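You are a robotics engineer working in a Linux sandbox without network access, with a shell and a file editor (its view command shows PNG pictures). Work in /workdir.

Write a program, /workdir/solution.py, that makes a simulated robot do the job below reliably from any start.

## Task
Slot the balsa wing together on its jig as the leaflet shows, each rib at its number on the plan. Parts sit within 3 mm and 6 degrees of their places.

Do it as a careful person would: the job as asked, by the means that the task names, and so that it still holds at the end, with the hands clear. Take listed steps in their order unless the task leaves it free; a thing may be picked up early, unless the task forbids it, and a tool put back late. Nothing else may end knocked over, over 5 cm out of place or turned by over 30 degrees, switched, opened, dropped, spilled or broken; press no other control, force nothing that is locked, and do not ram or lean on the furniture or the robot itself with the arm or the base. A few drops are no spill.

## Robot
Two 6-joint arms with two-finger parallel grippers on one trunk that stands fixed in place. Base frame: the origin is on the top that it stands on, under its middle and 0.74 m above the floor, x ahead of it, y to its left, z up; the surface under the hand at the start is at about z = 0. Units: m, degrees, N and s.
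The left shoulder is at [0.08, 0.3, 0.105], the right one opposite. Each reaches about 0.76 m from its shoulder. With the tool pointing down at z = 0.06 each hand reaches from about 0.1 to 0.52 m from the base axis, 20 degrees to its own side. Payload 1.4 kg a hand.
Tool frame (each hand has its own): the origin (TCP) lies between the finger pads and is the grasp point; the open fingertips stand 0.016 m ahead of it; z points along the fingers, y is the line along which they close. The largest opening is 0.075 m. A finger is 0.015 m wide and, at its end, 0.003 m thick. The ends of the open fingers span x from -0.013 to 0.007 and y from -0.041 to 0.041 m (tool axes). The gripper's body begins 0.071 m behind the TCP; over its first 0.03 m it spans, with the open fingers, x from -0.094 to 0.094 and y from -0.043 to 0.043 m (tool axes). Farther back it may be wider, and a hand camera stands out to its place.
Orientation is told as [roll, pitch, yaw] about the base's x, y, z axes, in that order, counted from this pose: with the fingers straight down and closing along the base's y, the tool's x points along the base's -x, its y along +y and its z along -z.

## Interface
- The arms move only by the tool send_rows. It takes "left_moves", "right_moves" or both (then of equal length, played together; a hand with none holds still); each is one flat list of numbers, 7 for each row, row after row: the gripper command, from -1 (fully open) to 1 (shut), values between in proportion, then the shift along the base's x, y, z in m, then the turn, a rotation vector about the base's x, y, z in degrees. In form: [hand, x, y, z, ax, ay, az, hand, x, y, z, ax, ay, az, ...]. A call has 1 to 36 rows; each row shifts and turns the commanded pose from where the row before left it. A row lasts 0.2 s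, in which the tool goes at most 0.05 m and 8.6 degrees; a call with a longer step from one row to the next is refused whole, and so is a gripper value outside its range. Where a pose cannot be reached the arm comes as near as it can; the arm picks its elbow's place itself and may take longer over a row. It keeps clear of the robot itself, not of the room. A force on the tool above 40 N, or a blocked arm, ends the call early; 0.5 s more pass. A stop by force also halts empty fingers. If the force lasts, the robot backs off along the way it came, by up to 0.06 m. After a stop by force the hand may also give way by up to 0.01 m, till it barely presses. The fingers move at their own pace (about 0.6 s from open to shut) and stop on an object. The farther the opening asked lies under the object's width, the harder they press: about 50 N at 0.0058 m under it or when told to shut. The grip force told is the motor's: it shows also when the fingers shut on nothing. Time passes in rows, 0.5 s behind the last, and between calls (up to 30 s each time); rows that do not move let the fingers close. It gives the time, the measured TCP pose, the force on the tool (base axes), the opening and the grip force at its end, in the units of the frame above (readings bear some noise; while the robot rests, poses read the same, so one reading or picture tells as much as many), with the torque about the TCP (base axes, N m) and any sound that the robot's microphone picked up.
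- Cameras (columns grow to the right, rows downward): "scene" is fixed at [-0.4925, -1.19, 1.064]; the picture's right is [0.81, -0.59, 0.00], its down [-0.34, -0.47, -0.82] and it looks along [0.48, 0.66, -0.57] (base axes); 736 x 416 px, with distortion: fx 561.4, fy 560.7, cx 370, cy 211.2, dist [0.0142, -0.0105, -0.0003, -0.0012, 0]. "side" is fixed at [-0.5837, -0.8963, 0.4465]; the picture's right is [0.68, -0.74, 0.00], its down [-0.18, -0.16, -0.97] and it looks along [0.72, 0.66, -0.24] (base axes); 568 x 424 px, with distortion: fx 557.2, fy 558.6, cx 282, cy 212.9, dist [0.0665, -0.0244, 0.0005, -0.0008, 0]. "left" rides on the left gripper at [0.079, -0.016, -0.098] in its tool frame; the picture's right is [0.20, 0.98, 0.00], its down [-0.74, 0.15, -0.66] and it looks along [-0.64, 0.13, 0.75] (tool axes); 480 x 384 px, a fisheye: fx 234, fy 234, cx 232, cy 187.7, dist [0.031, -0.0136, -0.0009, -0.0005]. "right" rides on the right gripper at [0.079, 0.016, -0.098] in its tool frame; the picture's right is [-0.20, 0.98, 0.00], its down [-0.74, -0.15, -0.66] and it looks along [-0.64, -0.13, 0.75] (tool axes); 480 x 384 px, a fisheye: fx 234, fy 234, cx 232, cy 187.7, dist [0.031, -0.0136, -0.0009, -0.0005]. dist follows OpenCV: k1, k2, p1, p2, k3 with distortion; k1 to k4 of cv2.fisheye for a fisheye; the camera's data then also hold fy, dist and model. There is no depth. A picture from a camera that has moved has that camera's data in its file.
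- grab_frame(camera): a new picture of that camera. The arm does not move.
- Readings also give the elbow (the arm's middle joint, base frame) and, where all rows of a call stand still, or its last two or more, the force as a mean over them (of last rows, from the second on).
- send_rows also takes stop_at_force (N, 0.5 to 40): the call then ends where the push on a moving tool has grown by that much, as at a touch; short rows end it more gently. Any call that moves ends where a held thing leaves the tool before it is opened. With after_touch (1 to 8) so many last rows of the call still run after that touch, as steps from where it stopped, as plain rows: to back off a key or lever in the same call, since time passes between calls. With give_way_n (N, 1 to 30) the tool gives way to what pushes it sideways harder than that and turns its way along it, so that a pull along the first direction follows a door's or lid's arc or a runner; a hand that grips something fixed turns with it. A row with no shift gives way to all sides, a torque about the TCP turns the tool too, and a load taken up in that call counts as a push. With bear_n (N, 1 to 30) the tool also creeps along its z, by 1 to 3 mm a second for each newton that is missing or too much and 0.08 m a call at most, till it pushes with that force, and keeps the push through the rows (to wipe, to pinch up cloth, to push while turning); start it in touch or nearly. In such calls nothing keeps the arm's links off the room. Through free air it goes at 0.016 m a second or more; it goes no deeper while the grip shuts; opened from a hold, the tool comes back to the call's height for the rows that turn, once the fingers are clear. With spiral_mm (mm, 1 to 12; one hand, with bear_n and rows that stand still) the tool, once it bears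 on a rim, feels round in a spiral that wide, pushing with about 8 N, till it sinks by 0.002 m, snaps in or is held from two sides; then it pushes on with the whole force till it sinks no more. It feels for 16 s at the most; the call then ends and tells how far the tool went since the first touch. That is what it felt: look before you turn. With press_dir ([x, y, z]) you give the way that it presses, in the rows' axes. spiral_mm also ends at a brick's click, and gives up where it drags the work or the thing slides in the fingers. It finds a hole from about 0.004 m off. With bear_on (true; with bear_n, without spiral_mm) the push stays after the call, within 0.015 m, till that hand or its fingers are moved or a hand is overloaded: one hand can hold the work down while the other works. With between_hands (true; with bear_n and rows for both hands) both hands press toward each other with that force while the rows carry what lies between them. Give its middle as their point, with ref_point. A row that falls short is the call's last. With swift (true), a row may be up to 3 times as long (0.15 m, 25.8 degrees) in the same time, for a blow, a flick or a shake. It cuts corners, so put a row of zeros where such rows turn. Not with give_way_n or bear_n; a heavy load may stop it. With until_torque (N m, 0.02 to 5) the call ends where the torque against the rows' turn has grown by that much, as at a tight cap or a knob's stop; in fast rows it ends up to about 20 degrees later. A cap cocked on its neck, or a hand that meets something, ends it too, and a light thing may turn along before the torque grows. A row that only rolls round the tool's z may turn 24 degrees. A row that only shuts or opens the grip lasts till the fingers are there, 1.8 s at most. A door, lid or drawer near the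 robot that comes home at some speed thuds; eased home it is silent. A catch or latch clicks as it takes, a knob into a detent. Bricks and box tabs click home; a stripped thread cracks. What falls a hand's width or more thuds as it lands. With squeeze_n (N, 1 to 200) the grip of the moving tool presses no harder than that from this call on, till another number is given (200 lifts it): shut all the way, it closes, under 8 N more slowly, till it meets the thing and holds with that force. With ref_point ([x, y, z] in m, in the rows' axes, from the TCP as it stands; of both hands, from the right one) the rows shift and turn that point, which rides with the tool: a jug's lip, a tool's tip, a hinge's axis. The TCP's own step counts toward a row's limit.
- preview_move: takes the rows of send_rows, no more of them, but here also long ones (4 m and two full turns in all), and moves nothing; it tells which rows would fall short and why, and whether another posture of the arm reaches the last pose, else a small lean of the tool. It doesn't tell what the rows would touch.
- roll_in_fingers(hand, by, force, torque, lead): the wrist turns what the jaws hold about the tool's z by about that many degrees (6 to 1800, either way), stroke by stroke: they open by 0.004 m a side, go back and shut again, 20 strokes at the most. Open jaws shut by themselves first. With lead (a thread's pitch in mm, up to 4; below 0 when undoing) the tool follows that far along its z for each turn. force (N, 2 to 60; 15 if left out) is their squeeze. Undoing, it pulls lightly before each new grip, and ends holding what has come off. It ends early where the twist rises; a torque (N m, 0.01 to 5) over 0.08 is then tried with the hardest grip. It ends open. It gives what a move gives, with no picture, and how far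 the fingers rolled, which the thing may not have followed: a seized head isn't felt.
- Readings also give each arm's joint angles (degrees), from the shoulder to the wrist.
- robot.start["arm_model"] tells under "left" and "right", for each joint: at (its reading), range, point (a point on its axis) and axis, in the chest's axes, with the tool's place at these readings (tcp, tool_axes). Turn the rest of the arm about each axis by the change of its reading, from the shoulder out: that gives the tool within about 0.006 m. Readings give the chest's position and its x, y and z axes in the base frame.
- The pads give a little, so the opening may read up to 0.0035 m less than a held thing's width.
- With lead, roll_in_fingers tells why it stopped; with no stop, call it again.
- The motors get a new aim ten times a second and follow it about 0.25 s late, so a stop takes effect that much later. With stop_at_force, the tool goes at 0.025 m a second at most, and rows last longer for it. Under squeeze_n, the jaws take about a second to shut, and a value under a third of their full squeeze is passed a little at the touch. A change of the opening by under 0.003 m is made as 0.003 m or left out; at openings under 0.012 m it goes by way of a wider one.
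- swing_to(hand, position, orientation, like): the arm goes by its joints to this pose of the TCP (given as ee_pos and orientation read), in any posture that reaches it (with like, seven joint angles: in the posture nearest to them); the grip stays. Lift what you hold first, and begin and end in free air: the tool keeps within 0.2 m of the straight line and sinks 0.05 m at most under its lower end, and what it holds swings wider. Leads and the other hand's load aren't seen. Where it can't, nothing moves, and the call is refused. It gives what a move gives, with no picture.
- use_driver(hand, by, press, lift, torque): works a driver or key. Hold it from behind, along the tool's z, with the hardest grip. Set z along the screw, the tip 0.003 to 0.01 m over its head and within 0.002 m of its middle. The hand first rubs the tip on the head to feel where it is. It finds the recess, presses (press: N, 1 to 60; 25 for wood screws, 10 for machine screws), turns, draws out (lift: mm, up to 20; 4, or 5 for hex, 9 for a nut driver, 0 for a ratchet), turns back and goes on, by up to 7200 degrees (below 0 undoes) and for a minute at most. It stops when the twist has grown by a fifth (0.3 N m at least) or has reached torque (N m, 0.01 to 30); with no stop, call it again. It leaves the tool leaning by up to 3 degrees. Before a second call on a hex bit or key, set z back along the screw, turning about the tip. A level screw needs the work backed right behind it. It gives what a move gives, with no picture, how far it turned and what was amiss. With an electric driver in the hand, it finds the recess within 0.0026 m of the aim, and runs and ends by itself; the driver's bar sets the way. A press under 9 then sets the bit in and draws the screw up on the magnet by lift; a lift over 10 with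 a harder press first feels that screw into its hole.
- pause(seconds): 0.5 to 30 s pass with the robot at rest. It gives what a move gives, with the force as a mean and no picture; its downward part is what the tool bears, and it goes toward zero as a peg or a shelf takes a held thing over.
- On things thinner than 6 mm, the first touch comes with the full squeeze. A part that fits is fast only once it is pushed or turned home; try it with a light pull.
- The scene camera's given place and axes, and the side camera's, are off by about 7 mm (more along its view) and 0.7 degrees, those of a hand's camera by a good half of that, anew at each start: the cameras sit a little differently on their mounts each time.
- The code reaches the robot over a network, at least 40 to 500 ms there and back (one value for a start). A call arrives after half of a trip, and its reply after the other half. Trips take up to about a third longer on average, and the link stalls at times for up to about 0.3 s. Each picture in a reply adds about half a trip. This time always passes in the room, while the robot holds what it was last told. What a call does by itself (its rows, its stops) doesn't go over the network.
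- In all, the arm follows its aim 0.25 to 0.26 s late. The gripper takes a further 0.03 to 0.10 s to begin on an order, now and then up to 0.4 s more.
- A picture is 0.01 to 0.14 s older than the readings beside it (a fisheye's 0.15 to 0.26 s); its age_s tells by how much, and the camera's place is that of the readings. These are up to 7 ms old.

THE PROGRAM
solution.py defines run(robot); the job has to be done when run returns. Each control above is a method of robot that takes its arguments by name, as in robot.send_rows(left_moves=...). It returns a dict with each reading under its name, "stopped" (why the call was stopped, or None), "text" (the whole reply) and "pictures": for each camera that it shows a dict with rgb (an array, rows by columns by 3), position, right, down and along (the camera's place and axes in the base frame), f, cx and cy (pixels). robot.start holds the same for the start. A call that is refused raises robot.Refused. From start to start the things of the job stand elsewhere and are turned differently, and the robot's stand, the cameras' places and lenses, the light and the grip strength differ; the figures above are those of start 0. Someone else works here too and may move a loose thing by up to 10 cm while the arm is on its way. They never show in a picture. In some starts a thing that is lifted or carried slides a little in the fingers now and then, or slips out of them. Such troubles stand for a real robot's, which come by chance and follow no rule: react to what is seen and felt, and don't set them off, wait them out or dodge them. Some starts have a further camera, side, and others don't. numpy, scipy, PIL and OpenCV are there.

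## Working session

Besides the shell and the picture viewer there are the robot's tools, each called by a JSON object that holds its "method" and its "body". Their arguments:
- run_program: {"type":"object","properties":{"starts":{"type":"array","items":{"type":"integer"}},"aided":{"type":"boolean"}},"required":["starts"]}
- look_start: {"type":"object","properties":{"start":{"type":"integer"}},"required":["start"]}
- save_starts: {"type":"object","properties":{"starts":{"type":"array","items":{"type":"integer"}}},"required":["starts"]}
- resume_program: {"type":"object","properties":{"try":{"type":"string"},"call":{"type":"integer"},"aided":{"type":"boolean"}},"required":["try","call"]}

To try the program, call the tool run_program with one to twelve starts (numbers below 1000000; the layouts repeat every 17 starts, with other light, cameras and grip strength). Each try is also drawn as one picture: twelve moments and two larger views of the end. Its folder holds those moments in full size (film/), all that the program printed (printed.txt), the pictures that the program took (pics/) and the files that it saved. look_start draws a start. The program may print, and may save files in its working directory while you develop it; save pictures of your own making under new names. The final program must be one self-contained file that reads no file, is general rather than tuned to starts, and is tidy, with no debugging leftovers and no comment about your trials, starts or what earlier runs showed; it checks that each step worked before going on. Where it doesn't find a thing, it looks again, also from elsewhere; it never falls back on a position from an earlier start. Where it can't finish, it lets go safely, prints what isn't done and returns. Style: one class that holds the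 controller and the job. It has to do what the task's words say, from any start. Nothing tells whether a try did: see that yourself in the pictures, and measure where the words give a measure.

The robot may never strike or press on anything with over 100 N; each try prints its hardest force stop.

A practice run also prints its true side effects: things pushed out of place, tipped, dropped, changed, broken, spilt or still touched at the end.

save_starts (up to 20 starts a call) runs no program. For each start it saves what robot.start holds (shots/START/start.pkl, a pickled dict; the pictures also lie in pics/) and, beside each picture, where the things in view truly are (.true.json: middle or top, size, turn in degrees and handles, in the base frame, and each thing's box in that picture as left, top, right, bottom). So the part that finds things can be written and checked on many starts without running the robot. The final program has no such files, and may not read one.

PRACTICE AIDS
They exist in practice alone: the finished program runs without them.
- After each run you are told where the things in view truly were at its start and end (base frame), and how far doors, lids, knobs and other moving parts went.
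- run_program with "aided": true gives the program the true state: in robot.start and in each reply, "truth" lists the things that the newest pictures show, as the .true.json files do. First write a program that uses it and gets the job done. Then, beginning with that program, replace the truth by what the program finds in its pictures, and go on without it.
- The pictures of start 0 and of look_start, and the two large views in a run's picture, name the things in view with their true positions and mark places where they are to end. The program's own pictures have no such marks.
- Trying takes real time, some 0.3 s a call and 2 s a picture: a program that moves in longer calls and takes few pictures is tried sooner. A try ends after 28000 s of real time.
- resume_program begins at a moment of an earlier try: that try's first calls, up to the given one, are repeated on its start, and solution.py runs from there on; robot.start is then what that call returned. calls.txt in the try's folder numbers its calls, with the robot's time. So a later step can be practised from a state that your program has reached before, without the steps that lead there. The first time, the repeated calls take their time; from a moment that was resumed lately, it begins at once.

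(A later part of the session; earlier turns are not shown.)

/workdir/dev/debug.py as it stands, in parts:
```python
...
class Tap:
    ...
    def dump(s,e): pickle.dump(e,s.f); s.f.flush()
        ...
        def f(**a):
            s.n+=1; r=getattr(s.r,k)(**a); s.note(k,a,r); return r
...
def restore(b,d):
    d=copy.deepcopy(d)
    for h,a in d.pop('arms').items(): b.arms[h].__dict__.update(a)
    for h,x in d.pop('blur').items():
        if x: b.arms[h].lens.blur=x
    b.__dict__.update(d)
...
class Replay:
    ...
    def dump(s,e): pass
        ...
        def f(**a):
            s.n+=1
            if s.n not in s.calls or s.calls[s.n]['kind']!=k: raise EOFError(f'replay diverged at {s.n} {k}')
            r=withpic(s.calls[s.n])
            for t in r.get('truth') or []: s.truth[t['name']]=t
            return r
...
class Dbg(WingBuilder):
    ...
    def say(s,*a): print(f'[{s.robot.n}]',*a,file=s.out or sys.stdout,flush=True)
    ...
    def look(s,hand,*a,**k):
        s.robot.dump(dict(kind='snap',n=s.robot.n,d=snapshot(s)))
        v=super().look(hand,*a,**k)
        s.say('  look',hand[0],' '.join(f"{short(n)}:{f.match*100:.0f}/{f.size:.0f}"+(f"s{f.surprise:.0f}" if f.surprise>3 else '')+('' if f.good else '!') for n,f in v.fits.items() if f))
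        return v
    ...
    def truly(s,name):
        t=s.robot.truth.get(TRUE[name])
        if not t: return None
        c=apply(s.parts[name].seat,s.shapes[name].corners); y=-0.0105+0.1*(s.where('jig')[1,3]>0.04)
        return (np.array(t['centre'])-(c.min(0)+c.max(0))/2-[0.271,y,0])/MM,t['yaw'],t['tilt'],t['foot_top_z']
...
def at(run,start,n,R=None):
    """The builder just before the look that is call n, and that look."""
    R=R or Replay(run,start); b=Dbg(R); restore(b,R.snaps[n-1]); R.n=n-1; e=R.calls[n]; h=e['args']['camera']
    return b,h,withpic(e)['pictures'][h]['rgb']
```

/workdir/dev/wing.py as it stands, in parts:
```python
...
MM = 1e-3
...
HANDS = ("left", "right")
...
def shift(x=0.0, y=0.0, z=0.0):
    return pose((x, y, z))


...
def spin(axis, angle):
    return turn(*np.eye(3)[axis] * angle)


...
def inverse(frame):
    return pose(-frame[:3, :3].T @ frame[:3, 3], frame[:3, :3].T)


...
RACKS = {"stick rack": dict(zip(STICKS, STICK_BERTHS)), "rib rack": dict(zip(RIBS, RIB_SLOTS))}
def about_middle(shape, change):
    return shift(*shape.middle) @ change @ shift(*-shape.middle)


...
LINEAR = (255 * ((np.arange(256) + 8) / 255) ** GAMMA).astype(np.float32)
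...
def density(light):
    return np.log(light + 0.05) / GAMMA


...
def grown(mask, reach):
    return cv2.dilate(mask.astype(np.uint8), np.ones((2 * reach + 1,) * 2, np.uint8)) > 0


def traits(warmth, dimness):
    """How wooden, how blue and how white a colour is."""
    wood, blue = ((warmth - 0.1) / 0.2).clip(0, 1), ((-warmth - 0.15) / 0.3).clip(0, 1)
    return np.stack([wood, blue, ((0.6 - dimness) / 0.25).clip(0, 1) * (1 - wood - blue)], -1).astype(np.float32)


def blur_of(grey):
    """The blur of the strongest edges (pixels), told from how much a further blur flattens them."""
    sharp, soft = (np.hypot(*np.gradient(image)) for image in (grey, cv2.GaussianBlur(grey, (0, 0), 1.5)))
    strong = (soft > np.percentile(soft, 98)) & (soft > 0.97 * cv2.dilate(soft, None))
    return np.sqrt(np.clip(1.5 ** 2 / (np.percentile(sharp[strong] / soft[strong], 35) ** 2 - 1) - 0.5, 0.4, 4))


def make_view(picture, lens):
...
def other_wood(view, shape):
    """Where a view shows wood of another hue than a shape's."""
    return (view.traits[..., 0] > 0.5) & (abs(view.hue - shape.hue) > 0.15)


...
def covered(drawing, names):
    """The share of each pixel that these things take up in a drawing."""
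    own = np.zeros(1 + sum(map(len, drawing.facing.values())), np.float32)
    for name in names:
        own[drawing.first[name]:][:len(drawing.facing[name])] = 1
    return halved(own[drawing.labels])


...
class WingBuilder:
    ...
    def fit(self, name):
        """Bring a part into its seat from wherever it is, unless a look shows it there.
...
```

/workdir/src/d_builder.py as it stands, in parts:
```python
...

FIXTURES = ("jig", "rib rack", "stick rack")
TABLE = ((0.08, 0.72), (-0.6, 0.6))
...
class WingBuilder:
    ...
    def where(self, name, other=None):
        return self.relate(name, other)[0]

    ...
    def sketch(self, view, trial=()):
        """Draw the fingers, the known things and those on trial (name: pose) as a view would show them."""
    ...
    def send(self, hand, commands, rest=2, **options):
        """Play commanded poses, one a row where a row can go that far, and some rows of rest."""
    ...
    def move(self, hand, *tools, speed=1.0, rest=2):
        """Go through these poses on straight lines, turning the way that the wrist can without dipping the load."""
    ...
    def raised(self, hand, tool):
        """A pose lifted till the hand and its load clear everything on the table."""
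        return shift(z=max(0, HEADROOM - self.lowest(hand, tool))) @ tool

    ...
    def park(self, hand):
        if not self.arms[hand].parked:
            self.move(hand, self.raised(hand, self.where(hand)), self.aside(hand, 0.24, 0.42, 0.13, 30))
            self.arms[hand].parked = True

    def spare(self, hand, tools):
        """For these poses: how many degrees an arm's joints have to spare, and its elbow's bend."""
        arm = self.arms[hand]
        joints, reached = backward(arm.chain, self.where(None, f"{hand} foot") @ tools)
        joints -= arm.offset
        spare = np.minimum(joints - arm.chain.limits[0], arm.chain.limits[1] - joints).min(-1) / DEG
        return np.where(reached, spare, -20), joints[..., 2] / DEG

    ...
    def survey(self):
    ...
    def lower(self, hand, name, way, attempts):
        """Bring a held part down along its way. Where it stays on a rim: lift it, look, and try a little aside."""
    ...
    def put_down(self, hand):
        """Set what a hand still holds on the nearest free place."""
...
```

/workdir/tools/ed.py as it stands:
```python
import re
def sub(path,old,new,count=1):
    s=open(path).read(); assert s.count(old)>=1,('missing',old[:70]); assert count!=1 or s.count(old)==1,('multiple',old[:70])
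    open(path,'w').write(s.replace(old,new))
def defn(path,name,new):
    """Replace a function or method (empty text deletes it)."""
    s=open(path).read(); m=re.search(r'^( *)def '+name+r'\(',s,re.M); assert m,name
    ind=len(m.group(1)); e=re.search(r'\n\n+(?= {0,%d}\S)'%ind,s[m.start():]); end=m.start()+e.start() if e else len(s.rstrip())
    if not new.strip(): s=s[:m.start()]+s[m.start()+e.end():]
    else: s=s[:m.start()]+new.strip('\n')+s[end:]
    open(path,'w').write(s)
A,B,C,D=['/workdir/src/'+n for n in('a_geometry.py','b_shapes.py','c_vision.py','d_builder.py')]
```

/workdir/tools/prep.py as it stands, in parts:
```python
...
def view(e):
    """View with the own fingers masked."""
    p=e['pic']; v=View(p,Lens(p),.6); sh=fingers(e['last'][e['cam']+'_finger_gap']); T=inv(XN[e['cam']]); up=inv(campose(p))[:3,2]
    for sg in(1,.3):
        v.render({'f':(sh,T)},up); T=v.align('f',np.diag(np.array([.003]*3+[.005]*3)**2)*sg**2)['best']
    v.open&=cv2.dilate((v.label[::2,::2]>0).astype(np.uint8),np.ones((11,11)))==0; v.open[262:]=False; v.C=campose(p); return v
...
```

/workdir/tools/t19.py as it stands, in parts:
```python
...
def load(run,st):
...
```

View /workdir/v/m.png

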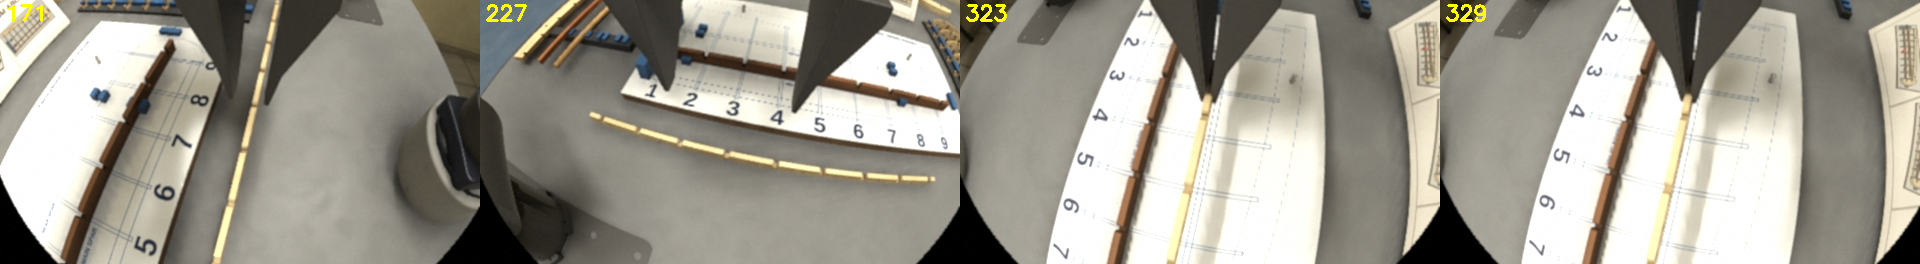

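```bash
cd /workdir && cat src/c_vision.py
```

```text
# ------------------------------------------------------------------ vision

GAMMA = 2.2
LINEAR = (255 * ((np.arange(256) + 8) / 255) ** GAMMA).astype(np.float32)
OPPONENT = np.array([[1 / 3, 1 / 3, 1 / 3], [1.6, 0, -1.6], [1.2, -2.4, 1.2]], np.float32)


def camera_pose(picture):
    return pose_from_axes(picture["position"], [picture["right"], picture["down"], picture["along"]])


def make_lens(picture):
    """A hand camera's fisheye; the rows that show only the gripper's body are left out."""
    angles = np.linspace(0, np.pi, 2000)
    lens = Record(focal=np.array([picture["f"], picture.get("fy", picture["f"])], float), angles=angles,
                  centre=np.array([picture["cx"], picture["cy"]], float), columns=picture["rgb"].shape[1],
                  radii=angles * np.polyval([*picture["dist"][3::-1], 1], np.minimum(angles, 1.25) ** 2))
    lens.rows = int(lens.centre[1] + 0.33 * lens.focal[1])
    fine = np.stack(np.meshgrid(np.arange(2 * lens.columns), np.arange(2 * lens.rows)), -1) / 2 - 0.25
    lens.fine_rays = rays(lens, fine).reshape(-1, 3).T.astype(np.float32).copy()
    lens.inside = np.pad((norm(fine[::2, ::2] - lens.centre) < 1.03 * lens.focal[0])[2:-2, 2:-2], 2)
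    return lens


def project(lens, points):
    aside = np.hypot(points[..., 0], points[..., 1]) + 1e-12
    radius = np.interp(np.arctan2(aside, points[..., 2]), lens.angles, lens.radii)
    return points[..., :2] * (radius / aside)[..., None] * lens.focal + lens.centre


def rays(lens, pixels):
    flat = (pixels - lens.centre) / lens.focal
    angle = np.interp(norm(flat), lens.radii, lens.angles)[..., None]
    return np.concatenate([unit(flat) * np.sin(angle), np.cos(angle)], -1)


def density(light):
    return np.log(light + 0.05) / GAMMA


def lookup(image, pixels, scale=1):
    cells = ((pixels + 0.5) * scale).astype(int)
    return image[cells[..., 1].clip(0, image.shape[0] - 1), cells[..., 0].clip(0, image.shape[1] - 1)]


def resample(image, pixels):
    grid = pixels.astype(np.float32).reshape(len(pixels), -1, 2)
    values = cv2.remap(image, grid, None, cv2.INTER_CUBIC, borderMode=cv2.BORDER_REPLICATE)
    return values.reshape(pixels.shape[:-1] + image.shape[2:])


def halved(image):
    return cv2.resize(image, None, fx=0.5, fy=0.5, interpolation=cv2.INTER_AREA)


def grown(mask, reach):
    return cv2.dilate(mask.astype(np.uint8), np.ones((2 * reach + 1,) * 2, np.uint8)) > 0


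def traits(warmth, dimness):
    """How wooden, how blue and how white a colour is."""
    wood, blue = ((warmth - 0.1) / 0.2).clip(0, 1), ((-warmth - 0.15) / 0.3).clip(0, 1)
    return np.stack([wood, blue, ((0.6 - dimness) / 0.25).clip(0, 1) * (1 - wood - blue)], -1).astype(np.float32)


def blur_of(grey):
    """The blur of the strongest edges (pixels), told from how much a further blur flattens them."""
    sharp, soft = (np.hypot(*np.gradient(image)) for image in (grey, cv2.GaussianBlur(grey, (0, 0), 1.5)))
    strong = (soft > np.percentile(soft, 98)) & (soft > 0.97 * cv2.dilate(soft, None))
    return np.sqrt(np.clip(1.5 ** 2 / (np.percentile(sharp[strong] / soft[strong], 35) ** 2 - 1) - 0.5, 0.4, 4))


def make_view(picture, lens):
    light = cv2.GaussianBlur(LINEAR[picture["rgb"][:lens.rows]], (0, 0), 0.5)
    tones = density(cv2.GaussianBlur(light, (0, 0), 0.5) + 1)
    warmth, brightness = tones[..., 0] - tones[..., 2] - 0.05, tones.mean(2)
    for width in (0.25, 0.12, 0.08):
        grey = lens.inside & (abs(warmth) < width)
        warmth -= np.median(warmth[grey])
    kinds, redness = traits(warmth, np.percentile(brightness[grey], 97) - brightness), tones[..., 0] - tones[..., 1]
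    red, warm = (cv2.GaussianBlur(tone * kinds[..., 0], (0, 0), 3) for tone in (redness - np.median(redness[grey]), warmth))
    return Record(lens=lens, light=light, blur=blur_of(light[..., 1]), traits=kinds, hue=red / warm.clip(1e-6))


def other_wood(view, shape):
    """Where a view shows wood of another hue than a shape's."""
    return (view.traits[..., 0] > 0.5) & (abs(view.hue - shape.hue) > 0.15)


def draw(view, placed, up):
    """Draw shapes (name: (shape, pose in the camera)) as the camera would see them, at twice its resolution."""
    lens = view.lens
    width, height = 2 * lens.columns, 2 * lens.rows
    drawing = Record(placed=placed, first={}, facing={})
    pieces, owners, planes, colours = [], [], [np.zeros((1, 3))], [np.array([COLOURS["mat"]])]
    for name, (shape, frame) in placed.items():
        normals = shape.normals @ frame[:3, :3].T
        depths = (normals * apply(frame, shape.centres)).sum(1)
        facing, first = depths < -1e-6, sum(map(len, planes))
        ends = 2 * project(lens, apply(frame, shape.pieces)) + 0.5
        for faces in shape.piece_faces.T:
            pieces.append(ends[facing[faces]])
            owners.append(faces[facing[faces]] + first)
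        planes.append(normals / np.minimum(depths, -1e-6)[:, None])
        colours.append(shape.colours * (0.57 + 0.43 * normals @ up)[:, None])
        drawing.first[name], drawing.facing[name] = first, facing
    pieces, owners, planes, colours = map(np.concatenate, (pieces, owners, planes, colours))

    spans = np.ceil(np.sort(pieces[:, :, 1], 1)).clip(0, height).astype(int)
    piece, index = spread(spans[:, 1] - spans[:, 0])
    row, a, b = spans[piece, 0] + index, pieces[piece, 0].T, pieces[piece, 1].T
    column = np.ceil(a[0] + (row - a[1]) * (b[0] - a[0]) / (b[1] - a[1])).clip(0, width).astype(int)
    crossings = np.sort((owners[piece] * height + row) * (width + 1) + column)
    counts = crossings[1::2] - crossings[::2]
    face, row, column = np.unravel_index(crossings[::2], (len(planes), height, width + 1))
    cells = np.arange(counts.sum()) + np.repeat(row * width + column - np.cumsum(counts) + counts, counts)
    nearness = sum(np.repeat(plane[face], counts) * ray[cells]
                   for plane, ray in zip(planes.astype(np.float32).T, lens.fine_rays))
    nearest, labels = np.zeros(width * height, np.float32), np.zeros(width * height, np.int32)
    np.maximum.at(nearest, cells, nearness)
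    front = nearness >= nearest[cells]
    labels[cells[front]] = np.repeat(face.astype(np.int32), counts)[front]

    drawing.labels, drawing.nearness = labels.reshape(height, width), nearest.reshape(height, width)
    fine = np.take(LINEAR[(colours * 200).astype(int)], drawing.labels, 0)
    drawing.light = cv2.GaussianBlur(halved(fine), (0, 0), view.blur)
    return drawing


def covered(drawing, names):
    """The share of each pixel that these things take up in a drawing."""
    own = np.zeros(1 + sum(map(len, drawing.facing.values())), np.float32)
    for name in names:
        own[drawing.first[name]:][:len(drawing.facing[name])] = 1
    return halved(own[drawing.labels])


def chosen(marks, which):
    return {key: values[which] for key, values in marks.items()}


def joined(placed_marks):
    """The marks of several things, each given with its pose, as those of one body."""
    sets = [dict(marks, point=apply(frame, marks["point"]), along=marks["along"] @ frame[:3, :3].T,
                 stretch=marks["stretch"] * 32 + index) for index, (marks, frame) in enumerate(placed_marks)]
    return {key: np.concatenate([marks[key] for marks in sets]) for key in sets[0]}


def in_picture(lens, marks, frame):
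    """Where marks show, with their run along the edge and their normal across it."""
    pixels = project(lens, apply(frame, marks["point"]))
    runs = 100 * (project(lens, apply(frame, marks["point"] + marks["along"] / 100)) - pixels)
    return pixels, runs, unit(runs[:, ::-1] * [1, -1])


def profiles(image, pixels, runs, normals, reach):
    beside = runs[:, None, None] * np.array([-0.3, 0, 0.3])[:, None, None]
    across = normals[:, None, None] * np.arange(-reach, reach + 1)[:, None]
    return resample(image, pixels[:, None, None] + beside + across).mean(1).clip(0)


def edge_marks(view, drawing, name, clear):
    """A thing's edge samples that show in the drawing, with the step of colour to be expected at each."""
    shape, frame = drawing.placed[name]
    facing = drawing.facing[name][shape.sample_faces]
    edged = facing.any(1) & (shape.sharp | ~facing.all(1) | shape.samples["printed"])
    marks = chosen(shape.samples, edged)
    pixels, runs, normals = in_picture(view.lens, marks, frame)
    sides = pixels + np.multiply.outer([-1, 1], normals * np.where(marks["printed"], 6, 0.45)[:, None])
    faces = lookup(drawing.labels, sides, 2) - drawing.first[name]
    own = (faces >= 0) & (faces < len(shape.normals))
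    hidden = lookup(drawing.nearness, sides, 2) * (norm(apply(frame, marks["point"])) - 0.8 * MM) > 1
    shows = own.any(0) & ~hidden.all(0) & ~(hidden & ~own).any(0) & (faces[0] != faces[1])
    shows = np.where(marks["printed"], (faces == 1).all(0), shows) & lookup(clear, pixels) & (norm(runs) > 0.8)
    if shows.sum() < 8:
        return None
    marks = chosen(dict(marks, outward=own[0] * 1.0 - own[1]), shows)
    light = profiles(drawing.light, pixels[shows], runs[shows], normals[shows], 2)
    step = light[:, 3] - light[:, 1]
    marks["jump"] = (density(light[:, 4]) - density(light[:, 0])) @ OPPONENT.T
    marks["hue"] = unit(0.35 * step @ OPPONENT.T @ OPPONENT + step)
    tint = step - step.mean(1, keepdims=True)
    marks["tint"] = tint / (norm(tint)[:, None] + 0.5)
    marks["size"] = norm(runs[shows]).clip(0, 4) / 4
    slope = np.log(((light[:, 2:] - light[:, :-2]) * marks["hue"][:, None]).sum(2).clip(0.01)).T
    bend = 2 * slope[1] - slope[0] - slope[2]
    marks["bias"] = np.where(marks["printed"], 0, 0.5 * (slope[2] - slope[0]) / bend.clip(0.02))
    distinct = marks["printed"] | ((norm(marks["jump"]) > 0.17) & (abs(marks["bias"]) < 0.7) & (bend > 0.1))
    return chosen(marks, distinct) if distinct.sum() >= 8 else None


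def edge_candidates(view, marks, frame, reach):
    """Likely edges across each mark: offsets (pixels), qualities, and how a step of the pose moves the mark."""
    pixels, runs, normals = in_picture(view.lens, marks, frame)
    points = apply(frame, marks["point"])
    gains = np.stack([((project(view.lens, points + 1e-5 * axis) - pixels) * normals).sum(1) / 1e-5
                      for axis in frame[:3, :3].T], 1)
    light = profiles(view.light, pixels, runs, normals, reach + 2)
    strength = np.maximum(*(((light[:, 2:] - light[:, :-2]) * marks[key][:, None]).sum(2) for key in ("hue", "tint")))
    tones = density(light) @ OPPONENT.T
    seen, wanted = tones[:, 4:] - tones[:, :-4], marks["jump"][:, None]
    shade = 0.5 * np.minimum(abs(seen[..., 1]), abs(wanted[..., 1]))
    seen[..., 0] += (wanted - seen)[..., 0].clip(-shade, shade)
    quality = (2 * (seen * wanted).sum(2) / ((seen ** 2).sum(2) + (wanted ** 2).sum(2) + 0.004)).clip(0) ** 2
    line = marks["printed"]
    if line.any():
        aside = normals[line] * (gains[line] * marks["across"][line]).sum(1)[:, None]
        red = density(view.light[..., 0]) + 2
        pair = np.array([profiles(red, pixels[line] + side * aside, runs[line], normals[line], reach + 3)
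                         for side in (-1, 1)])
        ridge = (pair[..., 4:] + pair[..., :-4]) / 2 - pair[..., 2:-2]
        plain = (abs(pair[..., 4:] - pair[..., :-4]).sum(0) < 0.25) & (ridge.sum(0) < 0.65)
        strength[line] = 100 * ridge.sum(0) + 5
        quality[line] = ((ridge / 0.04).clip(0, 1).mean(0) ** 1.5 * plain)[:, 1:-1]
    strength = np.log(strength.clip(0.01))
    before, here, after = strength[:, :-2], strength[:, 1:-1], strength[:, 2:]
    steps = np.arange(-reach, reach + 1)
    offsets = steps + 0.5 * (after - before) / (2 * here - after - before).clip(0.02) - marks["bias"][:, None]
    quality *= (here > before) & (here >= after) & (quality > 0.15)
    quality *= lookup(view.lens.inside, pixels[:, None] + normals[:, None] * steps[:, None])
    best = np.argsort(-quality, 1)[:, :2 + (reach > 4) + (reach > 12)]
    return (np.take_along_axis(offsets, best, 1), np.take_along_axis(quality, best, 1),
            np.hstack([gains, np.cross(marks["point"], gains)]))


def rough_fit(view, marks, frame, root):
    """The best of many fits begun all over the belief, as a step in units of its spread."""
    random, step = np.random.default_rng(0), np.zeros(6)
    marks = chosen(marks, random.permutation(len(marks["size"]))[:500])
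    scatter = np.percentile(norm(edge_candidates(view, marks, frame, 1)[2] @ root), 97)
    for _ in range(3 if scatter > 0.5 else 0):
        reach = int(min(3 * scatter + 3, 40))
        offsets, quality, gains = edge_candidates(view, marks, nudged(frame, root @ step), reach)
        gains = (gains @ root).astype(np.float32)
        offsets = (offsets.T + gains @ step).astype(np.float32)
        quality = (quality.T * marks["size"]).astype(np.float32)
        squares = (gains[:, :, None] * gains[:, None]).reshape(-1, 36)
        tries = np.vstack([step, 1.2 * random.normal(size=(63, 6))])
        for width in np.geomspace(max(0.6 * scatter, 1), 0.6, 9, dtype=np.float32):
            misses = (offsets - (tries.astype(np.float32) @ gains.T)[:, None]) / width
            weights = quality * np.exp(-np.minimum(misses ** 2 / 2, 30))
            scores = weights.max(1).sum(1) - (tries ** 2).sum(1) / 2
            weights /= (weights.sum(1, keepdims=True) + 0.3) * width ** 2
            tries = np.linalg.solve((weights.sum(1) @ squares).reshape(-1, 6, 6) + np.eye(6),
                                    ((weights * offsets).sum(1) @ gains)[..., None])[..., 0]
        step, earlier = tries[scores.argmax()], step
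        if abs(gains @ (step - earlier)).mean() < 0.7:
            break
    return step


def fit_edges(view, marks, frame, covariance):
    """Fit a thing's pose in the camera to the picture's edges, beginning with a belief about it.

    Blur and shade let an outline look swollen or shrunk; that much of it is not taken for a change of distance.
    """
    root = np.linalg.cholesky(covariance + 1e-13 * np.eye(6))
    step = rough_fit(view, marks, frame, root)
    stretch = np.unique(marks["stretch"], return_inverse=True)[1]
    each = np.arange(len(stretch))
    for _ in range(2):
        offsets, quality, gains = edge_candidates(view, marks, nudged(frame, root @ step), 2)
        shared = 0.12 ** 2 + (0.05 * MM * norm(gains[:, :3])) ** 2
        offsets = offsets + (gains @ root @ step)[:, None]
        for _ in range(4):
            hits = quality / (1 + ((offsets - (gains @ root @ step)[:, None]) / 0.7) ** 2) ** 2
            hit, offset = hits.max(1) * marks["size"], offsets[each, hits.argmax(1)]
            weights = hit / (0.25 ** 2 + np.bincount(stretch, hit)[stretch] * shared)
            swell = weights * marks["outward"] / np.sqrt(weights @ marks["outward"] ** 2 + 1 / 0.3 ** 2)
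            firmness = gains.T @ (gains * weights[:, None]) - np.outer(swell @ gains, swell @ gains)
            pull = gains.T @ (weights * offset - swell * (swell @ offset))
            step = np.linalg.solve(root.T @ firmness @ root + np.eye(6), root.T @ pull)
    solid = ~marks["printed"]
    size = marks["size"][solid].sum()
    return Record(frame=nudged(frame, root @ step), firmness=firmness, pull=pull, surprise=norm(step),
                  size=size, match=hit[solid].sum() / (size + 1e-9))


def slide_scores(view, marks, frame, slides):
    """How well a stick's ends and notches agree with the picture after each of these slides along its length."""
    scores = np.zeros(len(slides))
    crosswise = marks and chosen(marks, abs(unit(marks["along"])[:, 1]) < 0.9)
    bare = view.clear & ~grown(view.traits[..., 0] > 0.5, 2)
    for index, slide in enumerate(slides if marks and len(crosswise["size"]) else ()):
        slid = frame @ shift(y=slide)
        offsets, quality, _ = edge_candidates(view, crosswise, slid, 1)
        scores[index] = ((quality / (1 + offsets ** 2)).max(1) @ crosswise["size"]
                         - lookup(bare, project(view.lens, apply(slid, marks["point"]))) @ marks["size"] / 2)
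    return scores


def bare_spots(view, drawing, name):
    """For each pixel at which a part is drawn: whether the picture shows no wood there, or mostly the wrong wood."""
    drawn = (covered(drawing, [name]) > 0.7) & (drawing.light[..., 0] > 2 * drawing.light[..., 2]) & view.clear
    wrong = other_wood(view, drawing.placed[name][0])[drawn].sum() > 0.6 * drawn.sum()
    return ~grown((view.traits[..., 0] > 0.5) | (view.light.max(2) < 2), 1)[drawn] | wrong


def fit_wood(views, shape, frame, covariance):
    """Shift and turn a shape till it lies, in all views, within wood that nothing else explains."""
    random, step, scatter = np.random.default_rng(0), np.zeros(6), np.eye(6)
    points, root = random.permutation(shape.samples["point"])[:200], np.linalg.cholesky(covariance)
    maps = [cv2.GaussianBlur(np.where(view.clear & ~view.explained, 2 * view.traits[..., 0] - 1, -0.2), (0, 0), 1.5)
            for view in views]
    for _ in range(14):
        tries = random.multivariate_normal(step, scatter, 200)
        steps = (tries @ root.T)[:, None]
        clouds = apply(frame, points + steps[..., :3] + np.cross(steps[..., 3:], points))
        scores = sum(lookup(wood, project(view.lens, apply(inverse(view.camera), clouds))).mean(1)
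                     for wood, view in zip(maps, views))
        best = tries[np.argsort(0.01 * norm(tries) ** 2 - scores)[:30]]
        step, scatter = best.mean(0), (best - step).T @ (best - step) / len(best)
    return nudged(frame, root @ step)


def visibility(lens, clear, camera, shape, frame):
    """How well a camera sees a shape: all of it, from near by and from its side."""
    frame = inverse(camera) @ frame
    points = apply(frame, shape.samples["point"][::5])
    side = abs(unit(apply(frame, shape.middle)) @ frame[:3, np.ptp(shape.corners, axis=0)[:2].argmin()])
    return lookup(clear, project(lens, points)).mean() ** 3 * (0.4 + min(side, 0.55)) / norm(points).mean()


# --------------------------------------------------------------- top views

def make_grid(x, y, cell):
    places = np.stack(np.meshgrid(np.arange(*x, cell), np.arange(*y, cell)), -1)
    return Record(places=places, origin=places[0, 0], cell=cell)


def from_above(placed, grid):
    """The height and the colour of the topmost face over each cell."""
    faces = [(apply(frame, loop), colour) for shape, frame in placed
             for loop, colour, rise in zip(shape.loops, shape.colours, shape.normals @ frame[2, :3]) if rise > 0.3]
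    chart = np.full(grid.places.shape[:2] + (4,), (0, *COLOURS["mat"]), np.float32)
    for loop, colour in sorted(faces, key=lambda face: face[0][:, 2].max()):
        corners = np.round((loop[:, :2] - grid.origin) / grid.cell * 16).astype(np.int32)
        cv2.fillPoly(chart, [corners], (loop[:, 2].max(), *colour), shift=4)
    return chart[..., 0].copy(), chart[..., 1:]


def mosaic(views, grid, heights):
    """The traits that the views show at these heights over the grid, and where any was seen that isn't known wood."""
    points = np.dstack([grid.places, heights])
    total, weight = np.zeros(heights.shape + (3,), np.float32), np.zeros(heights.shape, np.float32)
    for view in views:
        seen = apply(inverse(view.camera), points)
        pixels = project(view.lens, seen)
        steep = (view.camera[2, 3] - heights) / norm(seen)
        trust = lookup(view.clear & ~view.explained, pixels) * (steep > 0.4) * steep ** 4
        total += lookup(view.traits, pixels) * trust[..., None]
        weight += trust
    return total / (weight[..., None] + 1e-9), (weight > 0).astype(np.float32)


def likely_places(placed, chart, known, grid, channels, count):
    """The level poses at which these shapes explain a mosaic better than chance does, best first."""
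    half = int(max(norm(apply(frame, shape.corners)[:, :2]).max() for shape, frame in placed) / grid.cell) + 8
    span = (-(half + 1 / 3) * grid.cell, (half + 0.5) * grid.cell)
    heights, colours = from_above(placed, make_grid(span, span, grid.cell / 3))
    model = cv2.GaussianBlur(traits(np.log(colours[..., 0] / colours[..., 2]), -np.log(colours).mean(2)), (0, 0), 2)
    model, near = (1.5 * model[1::3, 1::3, channels]).clip(0, 1), grown(heights > 0, 12)[1::3, 1::3, None]
    kernels = np.dstack([2 * (model - 0.15), (0.15 ** 2 - model ** 2).sum(2)]) * near
    layers = cv2.split(np.dstack([chart[..., channels] * known[..., None], known]))
    found = []
    for yaw in np.arange(0, 360, 2 if half * grid.cell > 0.15 else 5):
        turned = cv2.warpAffine(kernels, cv2.getRotationMatrix2D((half, half), -yaw, 1), kernels.shape[:2])
        scores = sum(cv2.filter2D(layer, -1, kernel, borderType=cv2.BORDER_CONSTANT)
                     for layer, kernel in zip(layers, cv2.split(turned)))
        for _ in range(3):
            cell = np.unravel_index(scores.argmax(), scores.shape)
            found.append((scores[cell], shift(*grid.places[cell]) @ turn(yaw=yaw)))
            scores[norm(grid.places - grid.places[cell]) < 0.03] = 0
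    best = []
    for score, frame in sorted(found, key=lambda item: -item[0]):
        steps = [own_step(frame, other) for other in best]
        if score > 0 and len(best) < count and all(norm(s[:3]) > 0.03 or norm(s[3:]) > 30 * DEG for s in steps):
            best.append(frame)
    return best
```

```bash
cd /workdir && cat > tools/t28.py <<'P'
import sys; sys.path[:0]=['/workdir/dev','/workdir/tools']
from debug import *
ims=[]
for a in sys.argv[1:]:
    run,st,n,name=a.split(':'); b,h,rgb=at(int(run),st,int(n)); b.out=open('/dev/null','w'); v=b.look(h); d=b.sketch(v)
    drawn=(covered(d,[name])>.7)&(d.light[...,0]>2*d.light[...,2])&v.clear
    r=rgb[:v.lens.rows]; w=v.traits[...,0]
    bare=drawn&~grown(w>.5,1)
    print(a,drawn.sum(),bare.sum(),'rgb wood',np.median(r[drawn&~bare],0),'bare',np.median(r[bare],0),'w',np.percentile(w[bare],[10,50,90]),'max',np.percentile(r,99.5,axis=(0,1)), 'paper',np.median(r[v.traits[...,2]>.9],0),np.percentile(w[v.traits[...,2]>.5],[50,90]))
    o=r.copy(); o[bare]=(255,0,0); ims.append(np.vstack([r,o,np.dstack([(w*255).astype(np.uint8)]*3)])[::-1,::-1])
cv2.imwrite('v/m.png',np.hstack(ims)[...,::-1])
P
python tools/t28.py "19:121:171:rear spar" "19:121:227:rear spar" "19:121:323:rear spar"
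```

```text
19:121:171:rear spar 1358 125 rgb wood [248. 224. 168.] bare [255. 255. 196.] w [0.25 0.34 0.4 ] max [255. 255. 255.] paper [253. 250. 234.] [0. 0.]
19:121:227:rear spar 2660 188 rgb wood [196.  174.  123.5] bare [255. 254. 198.] w [0.19 0.26 0.41] max [255. 255. 255.] paper [250. 247. 233.] [0. 0.]
19:121:323:rear spar 1316 409 rgb wood [254. 238. 177.] bare [255. 254. 194.] w [0.01 0.34 0.42] max [255. 255. 255.] paper [254. 254. 245.] [0. 0.]
```

View /workdir/v/m.png

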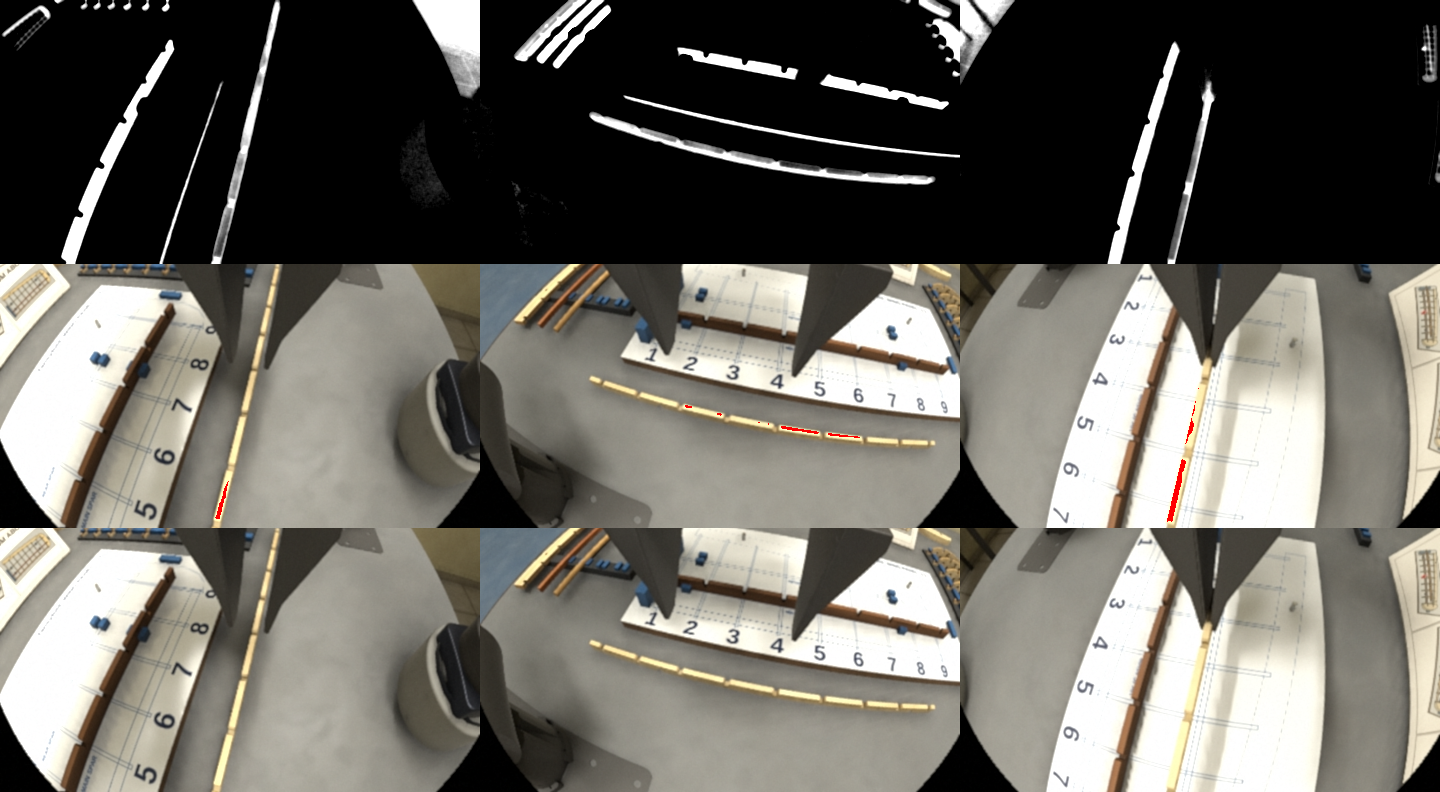

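```bash
cd /workdir && python - <<'P'
import sys; sys.path.insert(0,'tools')
from ed import *
defn(C,'make_view','''def make_view(picture, lens):
    """A picture's light, traits and wood hues. In glare its red is cut off, so wood is warmer there than it looks."""
    light = cv2.GaussianBlur(LINEAR[picture["rgb"][:lens.rows]], (0, 0), 0.5)
    tones, glare = density(cv2.GaussianBlur(light, (0, 0), 0.5) + 1), light[..., 0] > LINEAR[247]
    warmth, brightness = tones[..., 0] - tones[..., 2] - 0.05, tones.mean(2)
    for width in (0.25, 0.12, 0.08):
        grey = lens.inside & (abs(warmth) < width)
        warmth -= np.median(warmth[grey])
    kinds = traits(warmth + glare * warmth.clip(0), np.percentile(brightness[grey], 97) - brightness)
    redness = tones[..., 0] - tones[..., 1]
    red, warm = (cv2.GaussianBlur(tone * kinds[..., 0] * ~glare, (0, 0), 3)
                 for tone in (redness - np.median(redness[grey]), warmth))
    return Record(lens=lens, light=light, blur=blur_of(light[..., 1]), traits=kinds, glare=glare, hue=red / warm.clip(1e-6))
''')
sub(C,'''return (view.traits[..., 0] > 0.5) & (abs(view.hue - shape.hue) > 0.15)''','''return (view.traits[..., 0] > 0.5) & ~view.glare & (abs(view.hue - shape.hue) > 0.15)''')
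P
./mk; cat > tools/t29.py <<'P'
# wood statistics of parts that were shown in logged runs
import sys,re; sys.path[:0]=['/workdir/dev','/workdir/tools']
from debug import *
out=[]
for d in sys.argv[2:]:
    run,st=os.path.basename(d).split('_start'); R=Replay(int(run),st); rows=[]
    for l in open(d+'/dbg.txt'):
        m=re.match(r'\[(\d+)\] +shows (.+?) (\d+) (\d+) (\d+) (\d+) (\d+)$',l)
        if m and int(m[3])>35 and int(m[1])-1 in R.snaps and (not m[2].startswith('rib') or len(rows)%4==0 or np.random.rand()<.1): rows.append((int(m[1]),m[2]))
    rows=sorted(set(rows)); b=None
    for n,name in [rows[i] for i in np.random.permutation(len(rows))[:40]]:
        if b is None: b=Dbg(R)
        restore(b,R.snaps[n-1]); R.n=n-1; h=R.calls[n]['args']['camera']; b.out=open('/dev/null','w')
        if name not in b.things: continue
        v=b.look(h); dr=b.sketch(v)
        drawn=(covered(dr,[name])>.7)&(dr.light[...,0]>2*dr.light[...,2])&v.clear
        if drawn.sum()<20: continue
        bare=~grown((v.traits[...,0]>.5)|(v.light.max(2)<2),1)[drawn]
        paper=(covered(dr,['jig'])>.99)&~grown(dr.light.min(2)<100,4)&v.clear
        out.append((f'{run}:{st}:{n}',name,drawn.sum(),bare.mean()*b.parts[name].length/MM,other_wood(v,b.shapes[name])[drawn].mean(),v.glare[drawn].mean(),(v.traits[...,0]>.5)[paper].sum()))
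pickle.dump(out,open(sys.argv[1],'wb'))
P
D=$(ls -d runs/016_* runs/018_* runs/019_*); (python tools/t29.py /tmp/a.pkl $(echo "$D" | awk 'NR%2') & python tools/t29.py /tmp/b.pkl $(echo "$D" | awk 'NR%2==0'); wait) 2>&1 | tail; python - <<'P'
import pickle
o=pickle.load(open('/tmp/a.pkl','rb'))+pickle.load(open('/tmp/b.pkl','rb')); print(len(o))
for k,t in ((3,'bare mm'),(4,'wrong'),(5,'glare'),(6,'paper as wood')):
    print(t)
    for r in sorted(o,key=lambda r:-r[k])[:7]: print('  ',r[0],r[1],r[2],'%.1f %.2f %.2f %d'%r[3:])
P
```

```text
798
bare mm
   019:121:40 rib 4 542 22.9 0.00 0.00 0
   016:35:40 rib 2 1071 22.0 0.00 0.00 0
   016:47:40 rib 2 1243 21.2 0.00 0.00 0
   018:107:40 rib 2 1239 19.0 0.00 0.00 0
   016:45:40 rib 2 1364 18.3 0.00 0.00 0
   019:120:40 rib 1 1043 13.6 0.00 0.00 0
   016:40:40 rib 1 1144 12.4 0.00 0.00 0
wrong
   016:41:986 top spar 372 0.0 0.07 0.00 0
   019:129:118 main spar 6085 0.0 0.07 0.00 0
   019:129:112 main spar 6089 0.0 0.06 0.00 0
   019:129:115 main spar 6062 0.0 0.05 0.00 0
   018:103:513 tip block 6213 2.0 0.02 0.00 0
   019:120:121 main spar 5187 0.0 0.02 0.00 0
   016:42:57 main spar 3105 0.0 0.01 0.00 0
glare
   019:121:329 rear spar 1301 0.0 0.00 0.74 0
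   019:121:323 rear spar 1316 0.0 0.00 0.72 0
   019:121:138 rear spar 4115 0.0 0.00 0.69 0
   016:41:640 tip block 5480 0.0 0.00 0.65 0
   019:121:211 rear spar 2017 0.0 0.00 0.55 0
   019:121:127 rear spar 3979 0.0 0.00 0.54 0
   019:121:171 rear spar 1358 0.0 0.00 0.51 0
paper as wood
   016:43:45 trailing edge 5258 0.0 0.00 0.00 588
   016:43:45 rear spar 1704 0.0 0.00 0.00 588
   016:43:45 dowel 3177 0.0 0.00 0.00 588
   016:43:45 top spar 3302 0.0 0.00 0.00 588
   016:44:589 dowel 2606 0.0 0.00 0.00 451
   016:41:692 dowel 2644 0.0 0.00 0.00 449
   016:45:533 dowel 2444 0.0 0.00 0.00 442
```

```bash
cd /workdir && python - <<'P'
import sys; sys.path[:0]=['/workdir/dev','/workdir/tools']
from debug import *
R=Replay(19,'121')
for n in (305,306,307): print(n,R.calls[n]['r']['text'][:900],'\n')
P
grep -l "fell short" runs/01[4-9]*/printed.txt
```

```text
305 time_s: 902.4
left_ee_pos: [0.2226, 0.395, 0.128]
left_orientation: [1.8, 4.2, 29.9]
left_contact_force: [0.5, 0.2, 0.1]
left_mean force: [0.69, 0.36, 0.17]
left_ft_torque: [0.0, 0.01, 0.0]
left_finger_gap: 0.075
left_finger_force: 0.1
left_joint angles: [-29.0, -4.9, 0.0, 109.5, 79.6, 91.8, 1.0]
left_elbow: [0.058, 0.2987, 0.3681]
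right_ee_pos: [0.2484, -0.4376, 0.131]
right_orientation: [-2.4, 1.1, -28.6]
right_contact_force: [-2.6, 2.3, -2.3]
right_mean force: [-1.85, 0.58, -1.01]
right_ft_torque: [-0.02, -0.04, -0.03]
right_finger_gap: 0.075
right_finger_force: 0.0
right_joint angles: [-33.5, 1.8, 0.0, 101.6, 77.4, 92.4, -4.9]
right_elbow: [0.0841, -0.3159, 0.3688]
right joints allow a turn about the tool's z of: [130.0, -120.0]
chest position: [0.0002, -0.0, 0.105]
chest axes: [[1.0, 0.0, 0.0], [0.0, 1.0, 0.0], [0.0, 0.0, 1.0]] 

306 time_s: 905.5
left_ee_pos: [0.1873, 0.1935, 0.0639]
left_orientation: [1.7, 7.2, 87.3]
left_contact_force: [1.1, 0.8, 1.6]
left_ft_torque: [0.02, -0.04, -0.02]
left_finger_gap: 0.0191
left_finger_force: 0.0
left_joint angles: [17.3, -28.9, 0.0, 141.5, 67.2, 82.6, 104.6]
left_elbow: [-0.0429, 0.3319, 0.336]
left hand out of reach, approached as far as the arm can: row 12 (row 12: the arm would meet the robot's body; short by 0.008 m and 0.0 degrees)
right_ee_pos: [0.2484, -0.4376, 0.1311]
right_orientation: [-2.4, 1.1, -28.6]
right_contact_force: [-2.0, -0.2, -0.8]
right_ft_torque: [-0.07, -0.01, 0.0]
right_finger_gap: 0.075
right_finger_force: 0.0
right_joint angles: [-33.5, 1.8, 0.0, 101.6, 77.5, 92.4, -4.9]
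right_elbow: [0.0841, -0.3159, 0.3688]
left joints allow a turn about the tool's z of: [250.0, -10.0]
chest position: [0.0002, -0.0, 0.105]
chest axes: [[1.0, 0.0, 0.0], [0.0, 1.0,  

307 time_s: 906.9
left_ee_pos: [0.1875, 0.1935, 0.0638]
left_orientation: [1.7, 7.2, 88.4]
left_contact_force: [1.6, 1.3, 0.4]
left_mean force: [1.85, 0.58, 0.89]
left_ft_torque: [0.07, -0.06, -0.02]
left_finger_gap: 0.0191
left_finger_force: 0.0
left_joint angles: [17.4, -29.2, 0.0, 141.7, 67.2, 82.6, 105.7]
left_elbow: [-0.044, 0.3328, 0.3349]
right_ee_pos: [0.2485, -0.4376, 0.1312]
right_orientation: [-2.4, 1.1, -28.6]
right_contact_force: [-2.4, 1.4, -1.4]
right_mean force: [-1.76, 1.01, -1.04]
right_ft_torque: [0.0, -0.03, -0.03]
right_finger_gap: 0.075
right_finger_force: 0.0
right_joint angles: [-33.5, 1.8, 0.0, 101.6, 77.5, 92.4, -4.9]
right_elbow: [0.0841, -0.3159, 0.3688]
left joints allow a turn about the tool's z of: [250.0, -10.0]
chest position: [0.0002, -0.0, 0.105]
chest axes: [[1.0, 0.0, 0.0], [0.0, 1.0, 0.0], [0.0, 0.0, 1.0]] 

runs/019_start121/printed.txt
```

```bash
cd /workdir && cat > dev/side.py <<'P'
from debug import *
class Done(Exception): pass
class Side(Dbg):
    todo=['top spar','tip block','dowel']
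    def lift(s,hand,name):
        st=int(os.getcwd().split('start')[-1]); rnd=np.random.default_rng(st)
        low=s.where(hand); super().lift(hand,name)
        if name in s.todo:
            s.todo.remove(name); p=s.parts[name]; f=s.things[name].frame
            ang=(55 if st%2 else 25) if name!='dowel' else 0; up=rnd.uniform(12,30)*MM+12*MM*(name=='tip block')
            c=[shift(*rnd.uniform(-4,4,2)*MM,up)@low@f@about_middle(p.shape,spin(p.along,a))@inverse(f) for a in (ang,-ang)]
            T=max(c,key=lambda T:s.spare(hand,T)[0]); s.say('LAY',name,s.spare(hand,T))
            s.move(hand,shift(z=.04)@T,T,speed=.4); s.arms[hand].gap=p.width+.03; s.send(hand,[],rest=4)
            s.move(hand,T@shift(z=-.04),s.raised(hand,low),speed=.4); s.arms[hand].gap=0; s.send(hand,[],rest=5)
            raise RuntimeError('laid down')
    def carry(s,hand,name,rest):
        if rest is None and name=='tip block': raise Done
        if name!='tip block':
            s.lower(hand,name,s.where('stick rack')@RACKS['stick rack'][name]@np.array([shift(z=.008),np.eye(4)]),1) if False else None
            raise Done
        super().carry(hand,name,rest)
def job(b):
    b.survey()
    for n in list(b.todo):
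        try: b.fit(n)
        except Done: print('got',n,b.truly(n)[2],round(b.reading['left_finger_gap']*1e3,1),round(b.reading['right_finger_gap']*1e3,1))
        except LookupError as e: print(e)
    for h in HANDS: b.put_down(h); b.park(h)
P
```

```text
(no output)
```

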